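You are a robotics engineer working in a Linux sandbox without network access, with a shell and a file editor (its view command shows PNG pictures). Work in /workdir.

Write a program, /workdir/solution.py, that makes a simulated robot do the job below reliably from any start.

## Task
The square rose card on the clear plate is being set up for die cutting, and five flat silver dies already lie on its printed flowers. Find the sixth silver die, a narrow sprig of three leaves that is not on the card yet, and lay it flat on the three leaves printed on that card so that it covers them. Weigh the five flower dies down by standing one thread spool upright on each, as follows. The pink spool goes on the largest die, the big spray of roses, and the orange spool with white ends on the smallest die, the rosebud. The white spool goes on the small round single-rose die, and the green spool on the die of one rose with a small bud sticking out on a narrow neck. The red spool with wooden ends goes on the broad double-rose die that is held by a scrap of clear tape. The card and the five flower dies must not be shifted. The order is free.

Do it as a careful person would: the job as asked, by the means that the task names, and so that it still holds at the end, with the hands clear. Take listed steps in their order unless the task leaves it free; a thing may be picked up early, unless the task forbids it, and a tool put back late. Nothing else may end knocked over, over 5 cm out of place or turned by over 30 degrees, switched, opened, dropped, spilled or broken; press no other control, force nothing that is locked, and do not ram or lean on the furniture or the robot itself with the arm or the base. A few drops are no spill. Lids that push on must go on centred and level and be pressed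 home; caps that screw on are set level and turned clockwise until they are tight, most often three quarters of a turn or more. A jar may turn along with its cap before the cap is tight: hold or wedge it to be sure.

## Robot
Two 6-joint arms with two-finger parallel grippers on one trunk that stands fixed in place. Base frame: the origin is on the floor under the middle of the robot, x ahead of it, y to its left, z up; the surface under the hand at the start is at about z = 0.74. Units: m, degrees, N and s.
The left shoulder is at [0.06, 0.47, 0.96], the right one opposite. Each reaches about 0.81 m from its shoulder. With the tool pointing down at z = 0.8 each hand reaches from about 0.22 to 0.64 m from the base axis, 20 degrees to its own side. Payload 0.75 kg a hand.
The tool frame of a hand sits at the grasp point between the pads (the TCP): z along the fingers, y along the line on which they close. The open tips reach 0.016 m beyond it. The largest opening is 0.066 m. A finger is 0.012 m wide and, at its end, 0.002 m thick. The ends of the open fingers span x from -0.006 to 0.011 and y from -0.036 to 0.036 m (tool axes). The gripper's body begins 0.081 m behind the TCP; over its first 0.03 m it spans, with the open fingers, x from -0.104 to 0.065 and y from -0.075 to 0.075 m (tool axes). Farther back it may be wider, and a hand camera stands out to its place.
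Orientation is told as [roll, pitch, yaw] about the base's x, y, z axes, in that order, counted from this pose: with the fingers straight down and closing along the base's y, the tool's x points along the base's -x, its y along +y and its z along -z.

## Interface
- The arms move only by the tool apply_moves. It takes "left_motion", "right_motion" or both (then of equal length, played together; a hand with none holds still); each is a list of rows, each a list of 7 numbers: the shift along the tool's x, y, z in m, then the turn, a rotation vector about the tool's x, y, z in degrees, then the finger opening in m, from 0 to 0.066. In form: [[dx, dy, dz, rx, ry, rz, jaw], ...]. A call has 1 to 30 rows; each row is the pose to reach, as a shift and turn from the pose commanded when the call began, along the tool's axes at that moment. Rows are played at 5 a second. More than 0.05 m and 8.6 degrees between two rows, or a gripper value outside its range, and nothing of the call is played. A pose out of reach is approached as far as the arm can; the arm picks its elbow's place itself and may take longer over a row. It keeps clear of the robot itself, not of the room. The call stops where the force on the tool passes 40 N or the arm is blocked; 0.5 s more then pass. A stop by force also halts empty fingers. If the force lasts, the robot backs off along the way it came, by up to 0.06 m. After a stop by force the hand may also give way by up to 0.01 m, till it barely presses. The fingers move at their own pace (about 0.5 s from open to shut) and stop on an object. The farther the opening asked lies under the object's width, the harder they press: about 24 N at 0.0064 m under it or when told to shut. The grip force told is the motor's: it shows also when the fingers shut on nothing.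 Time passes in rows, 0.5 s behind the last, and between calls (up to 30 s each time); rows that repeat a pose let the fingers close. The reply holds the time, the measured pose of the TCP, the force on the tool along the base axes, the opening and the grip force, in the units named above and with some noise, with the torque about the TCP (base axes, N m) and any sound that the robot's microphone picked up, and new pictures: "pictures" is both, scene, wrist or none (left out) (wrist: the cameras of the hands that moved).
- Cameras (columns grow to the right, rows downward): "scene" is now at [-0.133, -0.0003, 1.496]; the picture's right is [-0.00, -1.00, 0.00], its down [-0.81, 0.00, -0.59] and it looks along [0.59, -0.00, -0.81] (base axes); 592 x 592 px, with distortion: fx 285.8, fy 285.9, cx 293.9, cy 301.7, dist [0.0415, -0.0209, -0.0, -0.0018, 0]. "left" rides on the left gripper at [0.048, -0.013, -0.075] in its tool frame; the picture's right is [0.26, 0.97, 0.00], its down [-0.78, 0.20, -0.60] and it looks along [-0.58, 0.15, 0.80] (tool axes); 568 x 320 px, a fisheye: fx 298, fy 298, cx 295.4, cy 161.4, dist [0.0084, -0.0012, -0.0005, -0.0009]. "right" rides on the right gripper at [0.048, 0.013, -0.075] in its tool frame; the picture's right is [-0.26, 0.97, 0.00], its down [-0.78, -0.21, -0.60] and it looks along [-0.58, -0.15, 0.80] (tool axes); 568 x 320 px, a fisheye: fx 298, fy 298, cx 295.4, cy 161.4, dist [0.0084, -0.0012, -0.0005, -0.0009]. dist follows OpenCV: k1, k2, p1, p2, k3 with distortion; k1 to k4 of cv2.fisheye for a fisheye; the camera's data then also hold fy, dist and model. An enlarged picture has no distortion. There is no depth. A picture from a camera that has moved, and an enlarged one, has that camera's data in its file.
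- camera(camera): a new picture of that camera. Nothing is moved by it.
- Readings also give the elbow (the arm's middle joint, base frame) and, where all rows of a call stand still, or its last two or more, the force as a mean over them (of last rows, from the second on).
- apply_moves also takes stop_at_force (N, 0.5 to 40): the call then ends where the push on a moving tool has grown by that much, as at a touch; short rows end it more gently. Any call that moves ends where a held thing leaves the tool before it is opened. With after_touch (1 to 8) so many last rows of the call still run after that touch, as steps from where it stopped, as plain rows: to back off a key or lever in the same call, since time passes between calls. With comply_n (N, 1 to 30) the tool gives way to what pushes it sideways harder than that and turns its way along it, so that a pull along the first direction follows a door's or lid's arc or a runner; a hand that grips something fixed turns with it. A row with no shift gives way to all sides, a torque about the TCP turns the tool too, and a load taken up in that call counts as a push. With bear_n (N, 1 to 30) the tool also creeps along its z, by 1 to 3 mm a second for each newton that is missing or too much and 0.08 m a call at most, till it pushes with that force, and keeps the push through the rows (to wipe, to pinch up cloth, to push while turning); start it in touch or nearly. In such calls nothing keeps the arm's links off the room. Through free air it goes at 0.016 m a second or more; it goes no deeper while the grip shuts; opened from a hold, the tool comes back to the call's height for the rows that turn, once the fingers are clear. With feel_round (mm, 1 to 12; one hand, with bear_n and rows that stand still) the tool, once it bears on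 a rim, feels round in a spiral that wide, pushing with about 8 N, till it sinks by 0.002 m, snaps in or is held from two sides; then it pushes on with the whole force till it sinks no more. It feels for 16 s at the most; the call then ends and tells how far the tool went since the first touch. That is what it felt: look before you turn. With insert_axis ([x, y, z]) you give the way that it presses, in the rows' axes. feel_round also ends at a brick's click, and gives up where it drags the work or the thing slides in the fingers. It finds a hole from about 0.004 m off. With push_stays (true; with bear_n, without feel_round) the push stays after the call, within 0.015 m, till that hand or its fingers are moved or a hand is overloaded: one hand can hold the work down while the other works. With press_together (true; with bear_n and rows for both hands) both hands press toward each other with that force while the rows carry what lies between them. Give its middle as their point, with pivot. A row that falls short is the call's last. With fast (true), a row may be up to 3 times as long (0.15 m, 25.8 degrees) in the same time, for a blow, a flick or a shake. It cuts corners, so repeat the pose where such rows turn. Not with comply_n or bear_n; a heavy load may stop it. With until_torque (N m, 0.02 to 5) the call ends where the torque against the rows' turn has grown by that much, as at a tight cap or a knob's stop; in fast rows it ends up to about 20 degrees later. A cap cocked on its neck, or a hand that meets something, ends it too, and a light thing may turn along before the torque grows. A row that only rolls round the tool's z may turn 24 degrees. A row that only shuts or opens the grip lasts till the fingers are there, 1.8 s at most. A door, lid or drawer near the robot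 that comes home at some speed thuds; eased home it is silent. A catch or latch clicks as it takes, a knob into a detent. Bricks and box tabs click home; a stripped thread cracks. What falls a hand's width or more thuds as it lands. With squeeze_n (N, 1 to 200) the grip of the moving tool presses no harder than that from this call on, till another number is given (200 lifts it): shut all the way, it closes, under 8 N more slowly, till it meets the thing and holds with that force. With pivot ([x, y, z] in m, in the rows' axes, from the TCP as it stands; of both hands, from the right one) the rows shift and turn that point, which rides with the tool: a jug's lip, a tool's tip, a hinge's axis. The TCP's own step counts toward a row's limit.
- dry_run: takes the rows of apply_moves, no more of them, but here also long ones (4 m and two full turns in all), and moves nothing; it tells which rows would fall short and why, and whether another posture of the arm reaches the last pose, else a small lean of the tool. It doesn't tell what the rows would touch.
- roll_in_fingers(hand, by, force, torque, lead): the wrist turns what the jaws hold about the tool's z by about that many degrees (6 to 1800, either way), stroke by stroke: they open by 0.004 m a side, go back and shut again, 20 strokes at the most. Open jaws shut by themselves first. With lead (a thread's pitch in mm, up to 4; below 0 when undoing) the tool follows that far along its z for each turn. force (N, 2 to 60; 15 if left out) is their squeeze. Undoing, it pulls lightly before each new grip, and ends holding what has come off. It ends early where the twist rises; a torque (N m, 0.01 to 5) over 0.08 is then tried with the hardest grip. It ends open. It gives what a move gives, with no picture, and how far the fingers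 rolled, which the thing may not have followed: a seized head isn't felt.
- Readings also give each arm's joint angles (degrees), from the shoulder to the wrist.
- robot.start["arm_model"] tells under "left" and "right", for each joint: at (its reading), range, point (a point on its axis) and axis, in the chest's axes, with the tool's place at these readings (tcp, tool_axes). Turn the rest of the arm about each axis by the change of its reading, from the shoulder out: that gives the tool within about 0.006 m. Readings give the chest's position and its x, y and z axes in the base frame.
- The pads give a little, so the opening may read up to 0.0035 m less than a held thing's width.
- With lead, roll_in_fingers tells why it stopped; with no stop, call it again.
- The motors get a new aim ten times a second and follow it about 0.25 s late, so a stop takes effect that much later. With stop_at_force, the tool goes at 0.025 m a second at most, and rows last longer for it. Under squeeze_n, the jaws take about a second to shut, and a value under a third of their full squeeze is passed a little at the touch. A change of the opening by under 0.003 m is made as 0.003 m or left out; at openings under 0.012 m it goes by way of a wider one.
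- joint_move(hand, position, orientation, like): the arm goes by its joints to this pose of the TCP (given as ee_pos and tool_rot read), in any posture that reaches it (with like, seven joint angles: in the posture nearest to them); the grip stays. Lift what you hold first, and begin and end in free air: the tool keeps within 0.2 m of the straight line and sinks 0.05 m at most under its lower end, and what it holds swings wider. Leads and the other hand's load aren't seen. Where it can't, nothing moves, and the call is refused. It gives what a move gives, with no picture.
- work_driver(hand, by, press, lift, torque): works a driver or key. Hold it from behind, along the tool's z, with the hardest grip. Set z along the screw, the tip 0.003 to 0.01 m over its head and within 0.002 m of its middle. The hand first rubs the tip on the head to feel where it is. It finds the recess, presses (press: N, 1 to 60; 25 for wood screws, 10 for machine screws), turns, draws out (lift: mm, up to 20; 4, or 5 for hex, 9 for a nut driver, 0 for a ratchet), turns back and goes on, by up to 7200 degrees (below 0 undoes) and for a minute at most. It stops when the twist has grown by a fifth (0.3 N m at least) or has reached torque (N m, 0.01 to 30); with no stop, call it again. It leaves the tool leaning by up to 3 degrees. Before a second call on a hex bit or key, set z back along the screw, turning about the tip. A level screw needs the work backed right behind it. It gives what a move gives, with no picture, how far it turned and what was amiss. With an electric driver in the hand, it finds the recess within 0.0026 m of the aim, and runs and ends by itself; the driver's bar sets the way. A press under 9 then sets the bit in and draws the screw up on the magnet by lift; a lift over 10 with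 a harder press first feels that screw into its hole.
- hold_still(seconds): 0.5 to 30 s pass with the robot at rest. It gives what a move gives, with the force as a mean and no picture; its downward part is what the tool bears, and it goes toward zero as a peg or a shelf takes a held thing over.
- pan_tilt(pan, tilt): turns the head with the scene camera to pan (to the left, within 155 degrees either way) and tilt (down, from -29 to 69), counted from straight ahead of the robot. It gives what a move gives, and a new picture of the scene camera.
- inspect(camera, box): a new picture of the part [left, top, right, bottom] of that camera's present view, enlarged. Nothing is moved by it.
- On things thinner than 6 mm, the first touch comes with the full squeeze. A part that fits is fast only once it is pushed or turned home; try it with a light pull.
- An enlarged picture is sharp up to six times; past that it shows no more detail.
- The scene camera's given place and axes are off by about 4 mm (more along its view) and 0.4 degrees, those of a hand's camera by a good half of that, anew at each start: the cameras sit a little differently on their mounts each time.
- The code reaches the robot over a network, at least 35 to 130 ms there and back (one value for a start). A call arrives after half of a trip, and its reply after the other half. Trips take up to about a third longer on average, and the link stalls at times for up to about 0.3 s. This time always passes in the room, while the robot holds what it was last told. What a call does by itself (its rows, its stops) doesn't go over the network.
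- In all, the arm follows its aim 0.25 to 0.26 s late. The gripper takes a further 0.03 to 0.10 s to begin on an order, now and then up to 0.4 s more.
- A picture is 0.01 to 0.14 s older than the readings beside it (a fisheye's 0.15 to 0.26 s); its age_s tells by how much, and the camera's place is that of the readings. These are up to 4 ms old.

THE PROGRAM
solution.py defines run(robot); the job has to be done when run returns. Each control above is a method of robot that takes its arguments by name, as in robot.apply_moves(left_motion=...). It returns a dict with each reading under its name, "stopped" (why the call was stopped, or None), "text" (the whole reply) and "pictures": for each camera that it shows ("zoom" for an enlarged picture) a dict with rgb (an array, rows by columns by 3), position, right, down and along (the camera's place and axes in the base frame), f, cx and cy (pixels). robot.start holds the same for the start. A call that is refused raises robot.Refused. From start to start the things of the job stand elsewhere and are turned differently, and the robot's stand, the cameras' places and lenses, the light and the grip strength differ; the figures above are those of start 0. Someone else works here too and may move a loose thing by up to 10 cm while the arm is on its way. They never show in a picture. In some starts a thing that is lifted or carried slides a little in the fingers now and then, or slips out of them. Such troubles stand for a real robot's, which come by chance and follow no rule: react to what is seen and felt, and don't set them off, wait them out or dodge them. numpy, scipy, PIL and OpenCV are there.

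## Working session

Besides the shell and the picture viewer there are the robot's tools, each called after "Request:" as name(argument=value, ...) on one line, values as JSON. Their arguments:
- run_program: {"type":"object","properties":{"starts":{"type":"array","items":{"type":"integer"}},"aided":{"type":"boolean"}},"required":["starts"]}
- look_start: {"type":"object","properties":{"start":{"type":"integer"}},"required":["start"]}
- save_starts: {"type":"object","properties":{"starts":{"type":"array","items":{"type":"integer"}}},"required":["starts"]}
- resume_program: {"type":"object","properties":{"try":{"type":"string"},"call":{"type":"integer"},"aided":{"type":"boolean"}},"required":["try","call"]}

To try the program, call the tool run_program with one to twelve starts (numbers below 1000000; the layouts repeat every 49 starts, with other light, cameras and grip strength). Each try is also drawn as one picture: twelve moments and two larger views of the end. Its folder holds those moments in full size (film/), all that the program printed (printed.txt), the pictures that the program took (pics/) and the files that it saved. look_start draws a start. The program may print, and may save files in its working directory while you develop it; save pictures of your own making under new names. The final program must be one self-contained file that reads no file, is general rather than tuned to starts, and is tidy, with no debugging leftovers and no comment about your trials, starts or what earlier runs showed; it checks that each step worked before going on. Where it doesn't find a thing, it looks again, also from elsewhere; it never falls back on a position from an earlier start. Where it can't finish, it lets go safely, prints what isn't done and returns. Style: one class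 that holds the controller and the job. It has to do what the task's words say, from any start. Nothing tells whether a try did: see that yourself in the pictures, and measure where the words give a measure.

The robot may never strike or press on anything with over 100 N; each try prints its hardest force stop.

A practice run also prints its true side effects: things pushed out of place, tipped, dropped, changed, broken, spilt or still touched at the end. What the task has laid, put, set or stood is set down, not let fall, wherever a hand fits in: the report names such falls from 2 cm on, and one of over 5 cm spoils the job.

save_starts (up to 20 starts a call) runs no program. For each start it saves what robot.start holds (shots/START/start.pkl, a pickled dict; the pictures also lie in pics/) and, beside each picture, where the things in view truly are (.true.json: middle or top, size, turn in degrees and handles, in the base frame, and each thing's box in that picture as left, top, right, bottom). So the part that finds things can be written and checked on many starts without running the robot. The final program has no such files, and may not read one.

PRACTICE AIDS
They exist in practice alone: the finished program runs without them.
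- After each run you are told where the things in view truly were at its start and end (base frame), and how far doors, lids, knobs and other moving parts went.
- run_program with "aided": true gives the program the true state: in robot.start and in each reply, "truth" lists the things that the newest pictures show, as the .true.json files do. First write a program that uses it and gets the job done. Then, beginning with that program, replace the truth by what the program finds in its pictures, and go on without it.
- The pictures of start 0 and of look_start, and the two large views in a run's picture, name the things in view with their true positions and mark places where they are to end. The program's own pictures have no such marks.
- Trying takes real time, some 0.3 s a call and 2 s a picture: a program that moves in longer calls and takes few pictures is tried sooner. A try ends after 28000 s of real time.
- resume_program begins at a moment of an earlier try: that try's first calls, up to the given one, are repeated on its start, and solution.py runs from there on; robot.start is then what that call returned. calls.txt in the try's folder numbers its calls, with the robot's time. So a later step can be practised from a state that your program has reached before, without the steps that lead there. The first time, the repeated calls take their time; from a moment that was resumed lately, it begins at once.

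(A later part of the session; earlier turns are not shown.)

```bash
cd /workdir; ls; wc -l src/*.py; cat build.sh; cat src/00_head.py src/10_geom.py
```

```text
__pycache__
build.sh
dev
m.png
m1.png
m2.png
pics
runs
shots
solution.py
src
src_v0
src_v1
src_v2
src_v3
src_v4
start0
tab.py
   18 src/00_head.py
  108 src/10_geom.py
   52 src/20_shapes.py
   42 src/25_const.py
  297 src/30_vision.py
   85 src/40_room.py
  291 src/50_ctrl.py
   93 src/55_look.py
  409 src/60_job.py
 1395 total
#!/bin/bash
cd /workdir; cat src/*.py "$@" > solution.py; python3 -m py_compile solution.py
"""Lay the leaf die on the card's printed leaves and stand a thread spool on each flower die.

The scene camera finds the things roughly. The hand cameras then fit outline models to the edges
in their pictures, which tells where the fingers truly are and what they hold.
Poses are 4x4 matrices, twists are [shift, rotation vector]; units are m and rad unless named.
"""
from itertools import islice, product
from types import SimpleNamespace

import cv2
import numpy as np
from numpy.linalg import inv, norm
from scipy.ndimage import gaussian_filter1d
from scipy.optimize import linear_sum_assignment
from scipy.spatial.transform import Rotation

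cv2.setNumThreads(1)
rad = np.radians


# ---------------------------------------------------------------- geometry

def frame(position, axes=None):
    pose = np.eye(4)
    pose[:3, 3] = position
    if axes is not None:
        pose[:3, :3] = axes
    return pose


def turn(vector):
    return cv2.Rodrigues(np.asarray(vector, float))[0]


def turn_of(axes):
    return Rotation.from_matrix(axes).as_rotvec()


def twist(six):
    return frame(six[:3], turn(six[3:]))


def twist_of(pose):
    return np.r_[pose[:3, 3], turn_of(pose[:3, :3])]


def nudged(pose, six):
    """The pose shifted, and turned about its own origin, along the base axes."""
    return frame(pose[:3, 3] + six[:3], turn(six[3:]) @ pose[:3, :3])


def gap(goal, pose):
    """The nudge that takes pose to goal."""
    return np.r_[goal[:3, 3] - pose[:3, 3], turn_of(goal[:3, :3] @ pose[:3, :3].T)]


def adjoint(pose):
    axes = pose[:3, :3]
    matrix = np.kron(np.eye(2), axes)
    matrix[:3, 3:] = np.cross(np.eye(3), pose[:3, 3]) @ axes
    return matrix


def apply(pose, points):
    return np.asarray(points) @ pose[:3, :3].T + pose[:3, 3]


def flat(position, yaw=0.0):
    return frame(position, turn([0, 0, yaw]))


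def yaw_of(pose):
    return np.arctan2(pose[1, 0], pose[0, 0])


def heading_of(tool):
    return np.arctan2(-tool[0, 1], tool[1, 1])


FACE_UP, FACE_DOWN = np.eye(3), np.diag([1.0, -1.0, -1.0])


def face_up(pose):
    return pose[2, 2] > 0


def level(pose):
    return frame(pose[:3, 3], turn([0, 0, yaw_of(pose)]) @ (FACE_UP if face_up(pose) else FACE_DOWN))


def turns(degrees, face=FACE_UP):
    """The axes of a flat thing at every so many degrees of yaw."""
    return [turn([0, 0, yaw]) @ face for yaw in rad(np.arange(0, 360, degrees))]


def wrap(angle):
    return (angle + np.pi) % (2 * np.pi) - np.pi


def raised(pose, height):
    return frame(pose[:3, 3] + [0, 0, height], pose[:3, :3])


def spread(shift, angle):
    """Covariance of a twist from its standard deviations (one or three of each)."""
    return np.diag(np.r_[np.broadcast_to(shift, 3), np.broadcast_to(angle, 3)] ** 2)


FINGERS_DOWN = np.diag([-1.0, 1.0, -1.0])


def hand_pose(point, heading, lean, held=(0, 0, 0)):
    """The tool leaning toward heading, closing level, with its point `held` at `point`."""
    axes = turn([0, 0, heading]) @ turn([0, -lean, 0]) @ FINGERS_DOWN
    return frame(np.asarray(point) - axes @ held, axes)


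def outline(text):
    """A counter-clockwise polygon in m from pairs in mm."""
    points = np.array([pair.split(",") for pair in text.split()], float) / 1000
    return points if cv2.contourArea(np.float32(points), True) > 0 else points[::-1]


def centroid(polygon):
    moments = cv2.moments(np.float32(polygon * 1000))
    return np.array([moments["m10"], moments["m01"]]) / moments["m00"] / 1000
```

```bash
cd /workdir; cat src/60_job.py
```

```text
    # ------------------------------------------------------------ holding

    def shut_on(self, hand, pose, force):
        """Grip the thing that lies at `pose`; gives that pose in the tool frame."""
        self.arms[hand].taken_at = self.tool(hand)
        self.grip(hand, 0, rows=6, squeeze_n=force)
        return inv(self.tool(hand)) @ pose

    def see_held(self, hand, held, model, middle=(0, 0, 0)):
        """Where the thing in the fingers now lies in the tool frame; it may have slid."""
        if self.opening(hand) < 0.006:
            raise Trouble(f"the {hand} hand does not hold its load")
        tool = self.tool(hand)
        view = self.hand_view(hand, apply(tool @ held, middle), 230)
        stayed, slid = (fit(view, tool @ held, model, cov) for cov in (spread(0.0013, 0.03), spread(0.004, 0.12)))
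        found = slid if slid.count > 1.1 * stayed.count + 3 else stayed
        if found.share < 0.45:
            raise Trouble(f"the {hand} camera does not see the load")
        return inv(tool) @ found.pose

    def carry(self, hand, goal, load):
        """Carry a load (its points in the tool frame) to a pose, low round the obstacles if there is a way."""
        start, points = self.tool(hand), np.vstack([hand_points(self.opening(hand)), load])
        for way in free_ways(start, goal, points, self.obstacles(), rises=(0.045, 0.1)):
            if max(self.strain(hand, pose) for pose in along([start, *way], 0.03)) < IMPOSSIBLE:
                return self.move(hand, *way, speed=0.1)
        raise Trouble("there is no free way to carry the load")

    def best_heading(self, hand, path, held, opening, obstacles):
        """The cost and heading of the best way to come down with the frame `held` level and take it along a path."""
        points, choices = hand_points(opening), [(IMPOSSIBLE, 0)]
        for heading in self.outward(hand, path[0]) + rad(np.arange(-120, 121, 10)):
            way = [flat(point, heading) @ inv(held) for point in path]
            way = [overhead(way[0]), *way] + [overhead(way[-1])] * (len(way) > 1)
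            cost = max(self.strain(hand, pose) for pose in way)
            if cost < min(choices)[0]:
                room = clearance(along(way, 0.02), points, obstacles)
                choices.append((cost + (IMPOSSIBLE if room < 0.002 else (0.012 / room) ** 2), heading))
        return min(choices)

    def lower(self, hand, pose, held, across, upright):
        """Bring the tool's point `held` over its place in `pose`, then straight down."""
        self.settle(hand, raised(pose, 0.004), across, 0.003, held)
        self.move(hand, pose, speed=0.01)
        self.settle(hand, pose, 1.3 * across, upright, held)

    def release(self, hand, opening):
        arm = self.arms[hand]
        arm.taken_at, arm.opening = None, float(opening)
        self.play(hand, [arm.command] * 4)

    def put_back(self, hand):
        """Set down what the hand still holds where it was taken."""
        place = self.arms[hand].taken_at
        if place is not None:
            self.grip(hand, 0)
            if self.opening(hand) > 0.006:
                self.travel(hand, raised(place, 0.015))
                self.move(hand, raised(place, 0.002), speed=0.02)
                self.release(hand, self.opening(hand) + 0.014)
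            self.arms[hand].taken_at = None

    # ------------------------------------------------------------ the leaf die

    def find_leaf(self):
        """The leaf die's pose, on the jar's lid or wherever it has fallen."""
        for view, middle, reach in self.looks(LID_Z):
            hide(view, apply(self.card, np.c_[CARD_BORDER, np.zeros(4)]))
            score, lid = match(view, middle, reach, LID_MODEL)[0]
            if score > 0.6:
                self.jar = lid[:3, 3]
            found = leaf_in(view, middle, reach, (LID_Z, TABLE_Z), 2)
            if found.count > LEAF_SEEN:
                if on_lid(found.pose):
                    self.jar = found.pose[:3, 3]
                return level(found.pose)
        raise Trouble("the leaf die is not to be seen")

    def see_leaf(self, hand, leaf, shift=0.002, spin=0.03):
        view = self.hand_view(hand, leaf[:3, 3])
        found = fit(view, leaf, LEAF_MODEL, spread([shift, shift, 0.6 * shift], [0.004, 0.004, spin]))
        if found.share < 0.45 or found.count < 35:
            raise Trouble("the leaf die is not where it was seen")
        return level(found.pose), view

    def easiest(self, hand, spot, leans):
        """An easy pose with the fingertips at `spot` and heading along its x; early leans (degrees) are preferred."""
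        poses = [hand_pose(spot[:3, 3], yaw_of(spot), rad(lean), FINGERTIP) for lean in leans]
        costs = [max(self.strain(hand, pose), self.strain(hand, overhead(pose))) for pose in poses]
        if min(costs) >= IMPOSSIBLE:
            raise Trouble(f"the {hand} arm cannot reach {np.round(spot[:3, 3], 3)}")
        return poses[np.argmin(costs + 0.12 * np.arange(len(costs)))]

    def see_overhang(self, hand, leaf, shift, spin):
        """The leaf die's pose from above, and the lid's middle in the die's frame."""
        self.arms[hand].opening = OPEN
        self.travel(hand, backed(self.easiest(hand, leaf @ frame([-0.02, 0, 0]), (10, 20, 0, 30)), 0.055))
        leaf, view = self.see_leaf(hand, leaf, shift, spin)
        _, lid = match(view, leaf[:3, 3], 0.02, LID_MODEL)[0]
        lid = fit(view, lid, LID_MODEL, spread([0.002, 0.002, 0.0002], 0.002))
        if lid.share < 0.4:
            raise Trouble("the lid under the leaf die is not to be seen")
        self.jar = lid.pose[:3, 3]
        return leaf, apply(inv(leaf), self.jar)

    def push_leaf(self, hand, leaf, lid):
        """Slide the die back over the lid's edge, by its far tip, till the fingers are almost at the lid."""
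        pusher = inv(leaf) @ self.easiest(hand, raised(leaf @ frame(LEAF_TIP + [0.006, 0, 0]), -0.0025), (8, 15, 0, 22, 30))
        self.move(hand, raised(leaf @ pusher, 0.02))
        self.grip(hand, SHUT, rows=5)
        leaf, _ = self.see_leaf(hand, leaf)
        self.move(hand, leaf @ pusher, speed=0.03)
        leaf, _ = self.see_leaf(hand, leaf, 0.001)
        self.settle(hand, leaf @ pusher, 0.001, 0.001)
        rim = lid[0] + LID_RADIUS
        self.move(hand, leaf @ frame([rim - LEAF_TIP[0], 0, 0.0005]) @ pusher, speed=0.012)
        for _ in range(4):
            tip, back = apply(inv(leaf) @ self.tool(hand), FINGER[[1, 0]])
            spare = tip[0] - tip[2] * (back[0] - tip[0]) / (back[2] - tip[2]) - rim - 0.0008
            if spare > 0.0005:
                self.play(hand, [frame(-0.8 * spare * leaf[:3, 0]) @ self.arms[hand].command] * 2)
        self.move(hand, raised(frame(0.005 * leaf[:3, 0]) @ self.tool(hand), 0.002), raised(leaf @ pusher, 0.03), speed=0.04)
        return leaf @ frame([rim + 0.002 - LEAF_TIP[0], 0, 0])

    def off_lid(self, hand, leaf):
        """Make the die's near leaf overhang the lid; gives the die's pose."""
        leaf, lid = self.see_overhang(hand, leaf, 0.005, 0.06)
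        for _ in range(3):
            if lid[0] < 0.0075:
                leaf, lid = self.see_overhang(hand, self.push_leaf(hand, leaf, lid), 0.003, 0.1)
        if lid[0] < 0.006:
            raise Trouble("the leaf die does not overhang the lid enough")
        return leaf

    def find_edge(self, x):
        """The y of the table's right edge at this x: the step from the dark floor up to the light top."""
        middle, ticks = np.array([x, self.card[1, 3] - 0.33, TABLE_Z]), np.arange(-0.1, 0.1, 0.001)
        grid, colours, usable = from_above(self.scene_view(middle, 0.3), middle, ticks[60:140], ticks)
        steps = np.gradient(gaussian_filter1d(np.median(colours.mean(2), 1), 3)) * usable.all(1)
        if steps.max() < 0.008:
            raise Trouble("the table's edge is not to be seen")
        return grid[steps.argmax(), 0, 1]

    def see_fallen(self, hand, point):
        """Find the die anew from above, near a point."""
        self.arms[hand].opening = OPEN
        spot = flat(point, self.outward(hand, point))
        self.travel(hand, overhead(self.easiest(hand, spot @ frame([-0.06, 0, 0]), (5, 15, -5, 25, 35))))
        self.fix_on_card(hand, self.card_view(hand))
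        found = leaf_in(self.hand_view(hand, point, 280), point, 0.05, (TABLE_Z + 0.001, CARD_Z), 2)
        if found.count < LEAF_SEEN:
            raise Trouble("the fallen leaf die is not where it was seen")
        return level(found.pose)

    def drag_plan(self, hand, leaf, goal, opening):
        """The easiest way for fingertips to ride on the die to the goal: shut on one leaf or astride on two."""
        astride, points, best = opening > SHUT, hand_points(opening), SimpleNamespace(cost=IMPOSSIBLE)
        spots = [LEAF_MIDDLES[::2].mean(0)] if astride else LEAF_MIDDLES
        headings = yaw_of(leaf) + rad(range(90, 450, 180 if astride else 15))
        for spot, heading, lean in product(spots, headings, rad(range(6, 39, 8))):
            pose = hand_pose(apply(leaf, spot), heading, lean, FINGERTIP)
            way = [overhead(pose), pose, goal @ inv(leaf) @ pose]
            cost = max(self.strain(hand, pose) for pose in way) + lean + 40 * abs(spot[0])
            if (cost < best.cost and apply(way[2], FINGERTIP)[1] - opening / 2 > self.edge + 0.007
                    and clearance(along(way, 0.02), points, self.obstacles()) > 0.006):
                best = SimpleNamespace(cost=cost, opening=opening, rider=inv(leaf) @ pose, goal=goal)
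        return best

    def next_drag(self, hand, leaf, goal):
        """The plan for one stroke toward the goal, round whatever is in the way. Only two fingertips turn the die."""
        for way in islice(free_ways(leaf, goal, leaf_points(), self.obstacles()), 8):
            step = gap(way[0], leaf) * [1, 1, 0, 0, 0, 1]
            step[:2] *= min(1, 0.07 / norm(step[:2]))
            step[5] = np.clip(step[5], -1.2, 1.2)
            for opening, shift, spin in ((ASTRIDE, 1, 1), (ASTRIDE, 1, 0.4), (SHUT, 1, 0), (SHUT, 0.5, 0)):
                plan = self.drag_plan(hand, leaf, nudged(leaf, step * np.repeat([shift, spin], 3)), opening)
                if plan.cost < IMPOSSIBLE and leaf_miss(leaf, plan.goal) > 0.002:
                    return plan
        raise Trouble("there is no room to slide the leaf die")

    def drag(self, hand, leaf, plan):
        """Press the fingertips lightly on the die, which then follows them."""
        self.arms[hand].opening = plan.opening
        self.travel(hand, raised(leaf @ plan.rider, 0.02))
        leaf, _ = self.see_leaf(hand, leaf)
        self.move(hand, raised(leaf @ plan.rider, 0.006), speed=0.04)
        self.settle(hand, raised(leaf @ plan.rider, 0.005), 0.0012, 0.003, FINGERTIP)
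        log('before', hand, plan.opening, apply(self.tool(hand), FINGERTIP) * 1000, self.readings[hand + '_wrist_force'], 'h%.0f l%.0f' % (np.degrees(heading_of(self.tool(hand))), np.degrees(np.arccos(-self.tool(hand)[2, 2]))))
        press = frame(-PRESS * np.array([*0.6 * turn([0, 0, self.outward(hand, leaf[:3, 3])])[:2, 0], 1]))
        self.move(hand, *(press @ pose @ plan.rider for pose in (leaf, plan.goal)), speed=0.025)
        log('dragged', apply(self.tool(hand), FINGERTIP) * 1000, 'for', apply(plan.goal @ plan.rider, FINGERTIP) * 1000, 'yaw %.0f' % np.degrees(yaw_of(plan.goal)), self.readings[hand + '_wrist_force'])
        self.move(hand, raised(self.tool(hand), 0.025), speed=0.04)

    def slide_leaf(self, hand, leaf, goal, tolerance):
        """Slide and turn the die to the goal, stroke by stroke; gives its pose there."""
        near = leaf[:3, 3]
        for _ in range(12):
            leaf = self.see_fallen(hand, near)
            goal = frame([*goal[:2, 3], leaf[2, 3]], goal[:3, :3])
            if leaf_miss(leaf, goal) < tolerance:
                return leaf
            plan = self.next_drag(hand, leaf, goal)
            self.drag(hand, leaf, plan)
            near = 0.3 * leaf[:3, 3] + 0.7 * plan.goal[:3, 3]
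        raise Trouble("the leaf die does not slide to its place")

    def off_table(self, hand, leaf):
        """Slide and turn the fallen die till its near leaf overhangs the table's edge; gives its pose."""
        x = self.jar[0] - 0.125
        self.edge = self.find_edge(x)
        square = turn([0, 0, rad(88)]) @ (FACE_UP if face_up(leaf) else FACE_DOWN) @ LEAF_PINCH[:3, :3].T
        leaf = self.slide_leaf(hand, leaf, frame([x, self.edge + 0.05, TABLE_Z], square), 0.007)
        return self.slide_leaf(hand, leaf, frame([leaf[0, 3], self.edge + 0.009, TABLE_Z], leaf[:3, :3]), 0.005)

    def pinch_leaf(self, hand, leaf, lean):
        """Pinch the overhanging leaf by its edges and lift the die; gives its pose in the tool frame."""
        def pose(height):
            spot = raised(leaf @ LEAF_PINCH, height)
            return hand_pose(spot[:3, 3], yaw_of(spot), lean, LEAF_HOLD)

        self.arms[hand].opening = ROUND_LEAF
        for height in (0.028, 0.009):
            self.move(hand, pose(height), speed=0.08)
            leaf, _ = self.see_leaf(hand, leaf, 0.0015)
        self.lower(hand, pose(0), LEAF_HOLD, 0.001, 0.0012)
        held = self.shut_on(hand, leaf, PINCH_N)
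        self.move(hand, backed(pose(0.007), 0.006), speed=0.03)
        return self.see_held(hand, held, LEAF_MODEL)

    def turn_over(self, hand):
        """Roll the pinched die over, with the fingers level and the hand beyond the table's edge, and lay it down."""
        start = raised(self.tool(hand), 0.05)
        tip = apply(start, FINGERTIP) + [0, 0.055, 0.015]
        pose = hand_pose(tip, heading_of(start), np.pi / 2, FINGERTIP)
        side = -np.sign(self.solve(hand, pose, self.joints(hand))[5])
        way = [start] + [pose @ flat([0, 0, 0], side * angle) for angle in rad([0, 60, 120, 180])]
        self.move(hand, *way, speed=0.15)
        touch = raised(way[-1], TABLE_Z + 0.05 - way[-1][2, 3])
        self.move(hand, touch, raised(backed(touch, 0.012), -0.011), raised(backed(touch, 0.021), -0.026), speed=0.025)
        self.release(hand, ROUND_LEAF)
        self.move(hand, *way[::-1], speed=0.15)

    def leaf_pose(self, held, height):
        """The tool's pose with the die level over the print, and die and fingertips `height` above the card."""
        pose = self.card @ LEAF_ON_CARD @ inv(held)
        return raised(pose, max(CARD_Z - apply(pose, FINGERTIP)[2], 0) + height)

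    def take_leaf(self):
        """Get the die into a hand with its face up; gives that hand and the die's pose in its tool frame."""
        for _ in range(2):
            leaf = self.find_leaf()
            hand = min(HANDS, key=lambda hand: norm(self.jar - self.arms[hand].shoulder))
            self.calibrate(hand)
            if not on_lid(leaf):
                self.park(hand)
            leaf = self.off_lid(hand, leaf) if on_lid(leaf) else self.off_table(hand, leaf)
            if face_up(leaf):
                lay = self.easiest(hand, self.card @ LEAF_ON_CARD @ LEAF_PINCH, range(22, 40, 2))
                return hand, self.pinch_leaf(hand, leaf, np.arccos(-lay[2, 2]))
            self.pinch_leaf(hand, leaf, rad(35))
            self.turn_over(hand)
        raise Trouble("the leaf die lies face down")

    def lay_leaf(self):
        hand, held = self.take_leaf()
        goal = self.card @ LEAF_ON_CARD
        self.carry(hand, self.leaf_pose(held, 0.025), leaf_points(held))
        for height in (0.009, 0.004):
            held = self.see_held(hand, held, LEAF_MODEL)
            self.fix_on_card(hand, self.card_view(hand, leaf_points(self.tool(hand) @ held)))
            self.move(hand, self.leaf_pose(held, height), speed=5 * height)
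        for _ in range(4):
            self.settle(hand, self.leaf_pose(held, 0.004), 0.0008, 0.0015, held[:3, 3])
            held = self.see_held(hand, held, LEAF_MODEL)
            if leaf_miss(self.tool(hand) @ held, goal) < 0.0015:
                break
        self.release(hand, self.opening(hand) + 0.006)
        self.move(hand, raised(self.tool(hand), 0.02), speed=0.04)
        self.arms[hand].opening = OPEN
        self.move(hand, backed(self.tool(hand), 0.04))
        self.fix_on_card(hand, self.card_view(hand))
        found = fit(self.hand_view(hand, goal[:3, 3]), goal, LEAF_MODEL, spread([0.003, 0.003, 0.0003], [0.003, 0.003, 0.06]))
        self.leaf_laid = found.share > 0.45 and leaf_miss(found.pose, goal) < 0.005

    # ------------------------------------------------------------ the spools

    def goal_of(self, name):
        return apply(self.card, [*centroid(FLOWER_DIES[SPOOLS[name][0]]), DIE_THICK])

    def stands(self, name):
        return name in self.spools and norm(self.spools[name] - self.goal_of(name)) < 0.005

    def way_down(self, hand, goal):
        return [goal + self.slope(hand, goal, CARD_Z + 0.019 - goal[2]), goal]

    def plan(self, foot, goal, obstacles):
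        """The easiest way for one hand to take a spool from `foot` to `goal`."""
        plans = []
        for hand in HANDS:
            for lean in rad(np.arange(6, 39, 4)):
                held = spool_hold(lean)
                take, heading = self.best_heading(hand, [foot], held, ROUND_SPOOL, obstacles)
                leave, _ = self.best_heading(hand, self.way_down(hand, goal), held, OFF_SPOOL, obstacles)
                cost = take + leave + ((lean - rad(16)) / rad(12)) ** 2
                plans.append(SimpleNamespace(cost=cost, hand=hand, held=held, heading=heading, goal=goal))
        return min(plans, key=lambda plan: plan.cost)

    def route(self, name):
        """A plan straight to the spool's die or, where that is awkward, to a free place on the way."""
        foot, goal, obstacles = self.spools[name], self.goal_of(name), self.obstacles(name)
        best = self.plan(foot, goal, obstacles)
        least = best.cost
        for y in np.arange(-0.16, 0.161, 0.02) if least > RELAY_COST + 3 else ():
            stop = np.array([*apply(self.card, [RELAY_X, y, 0])[:2], TABLE_Z])
            if all(norm(stop[:2] - post[:2]) > 0.045 for post in obstacles):
                first = self.plan(foot, stop, obstacles)
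                cost = first.cost + self.plan(stop, goal, obstacles).cost + RELAY_COST
                if cost < least:
                    best, least = first, cost
        if least >= IMPOSSIBLE:
            raise Trouble(f"no hand can take the {name} spool to its die")
        return best

    def see_spool(self, hand, name, shift):
        found = fit(self.hand_view(hand), flat(self.spools[name]), spool_model, spread(shift, 0.012))
        if found.share < 0.5 or found.count < 45:
            raise Trouble(f"the {name} spool is not where it was seen")
        self.spools[name] = found.pose[:3, 3]

    def take_spool(self, name, plan):
        """Grip the spool and lift it a little; gives its pose in the tool frame."""
        hand = plan.hand

        def grasp():
            return flat(self.spools[name], plan.heading) @ inv(plan.held)

        self.arms[hand].opening = OPEN
        self.travel(hand, backed(grasp(), 0.085))
        self.see_spool(hand, name, 0.005)
        self.arms[hand].opening = ROUND_SPOOL
        self.move(hand, backed(grasp(), 0.038), speed=0.08)
        self.see_spool(hand, name, 0.002)
        self.move(hand, grasp(), speed=0.06)
        self.see_spool(hand, name, 0.002)
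        self.settle(hand, grasp(), 0.0015, 0.0025, SPOOL_HOLD)
        foot = self.spools.pop(name)
        held = self.shut_on(hand, flat(foot, plan.heading), 20)
        self.move(hand, raised(self.tool(hand), CARD_Z + 0.014 - self.floor(foot)), speed=0.05)
        return self.see_held(hand, held, spool_model, SPOOL_MIDDLE)

    def stand_spool(self, name):
        if name not in self.spools:
            raise Trouble(f"the {name} spool is not to be seen")
        plan = self.route(name)
        hand, goal = plan.hand, plan.goal
        self.calibrate(hand)
        held = self.take_spool(name, plan)
        cost, heading = self.best_heading(hand, self.way_down(hand, goal), held, OFF_SPOOL, self.obstacles())
        if cost >= IMPOSSIBLE:
            raise Trouble(f"the {hand} hand cannot stand the spool upright as it lies in the fingers")
        self.carry(hand, flat(self.way_down(hand, goal)[0], heading) @ inv(held), spool_points(held))
        for _ in range(3):
            held = self.see_held(hand, held, spool_model, SPOOL_MIDDLE)
            self.fix_on_card(hand, self.card_view(hand, spool_points(self.tool(hand) @ held)))
            self.move(hand, flat(goal + self.slope(hand, goal, 0.011), heading) @ inv(held), speed=0.03)
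            held = self.see_held(hand, held, spool_model, SPOOL_MIDDLE)
            if self.ease_in(hand, flat(goal + [0, 0, 0.0017], heading) @ inv(held), held[:3, 3]) < 0.004:
                break
            self.move(hand, raised(self.tool(hand), 0.016), speed=0.04)
        else:
            raise Trouble(f"the {name} spool does not come down on its place")
        self.release(hand, OFF_SPOOL)
        self.spools[name] = goal
        self.move(hand, backed(self.tool(hand), 0.05), speed=0.06)
        self.see_spool(hand, name, 0.002)

    # ------------------------------------------------------------ the job

    def attempt(self, step, *arguments):
        try:
            step(*arguments)
        except (Trouble, self.robot.Refused) as trouble:
            print(trouble)
            return False
        return True

    def undone(self):
        return [LEAF] * (not self.leaf_laid) + [name for name in SPOOLS if not self.stands(name)]

    def run(self):
        tries = dict.fromkeys([LEAF, *SPOOLS], TRIES)
        ready = any(self.attempt(self.find_card) for _ in range(3))
        while ready:
            self.attempt(self.survey)
            name = next((name for name in self.undone() if tries[name]), None)
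            if name is None:
                break
            tries[name] -= 1
            if not (self.attempt(self.lay_leaf) if name == LEAF else self.attempt(self.stand_spool, name)):
                for hand in HANDS:
                    self.attempt(self.put_back, hand)
        for name in self.undone():
            print("Not done:", "the leaf die is not on its print" if name == LEAF
                  else f"the {name} spool does not stand on the {SPOOLS[name][0]} die")


def run(robot):
    DieSetter(robot).run()
```

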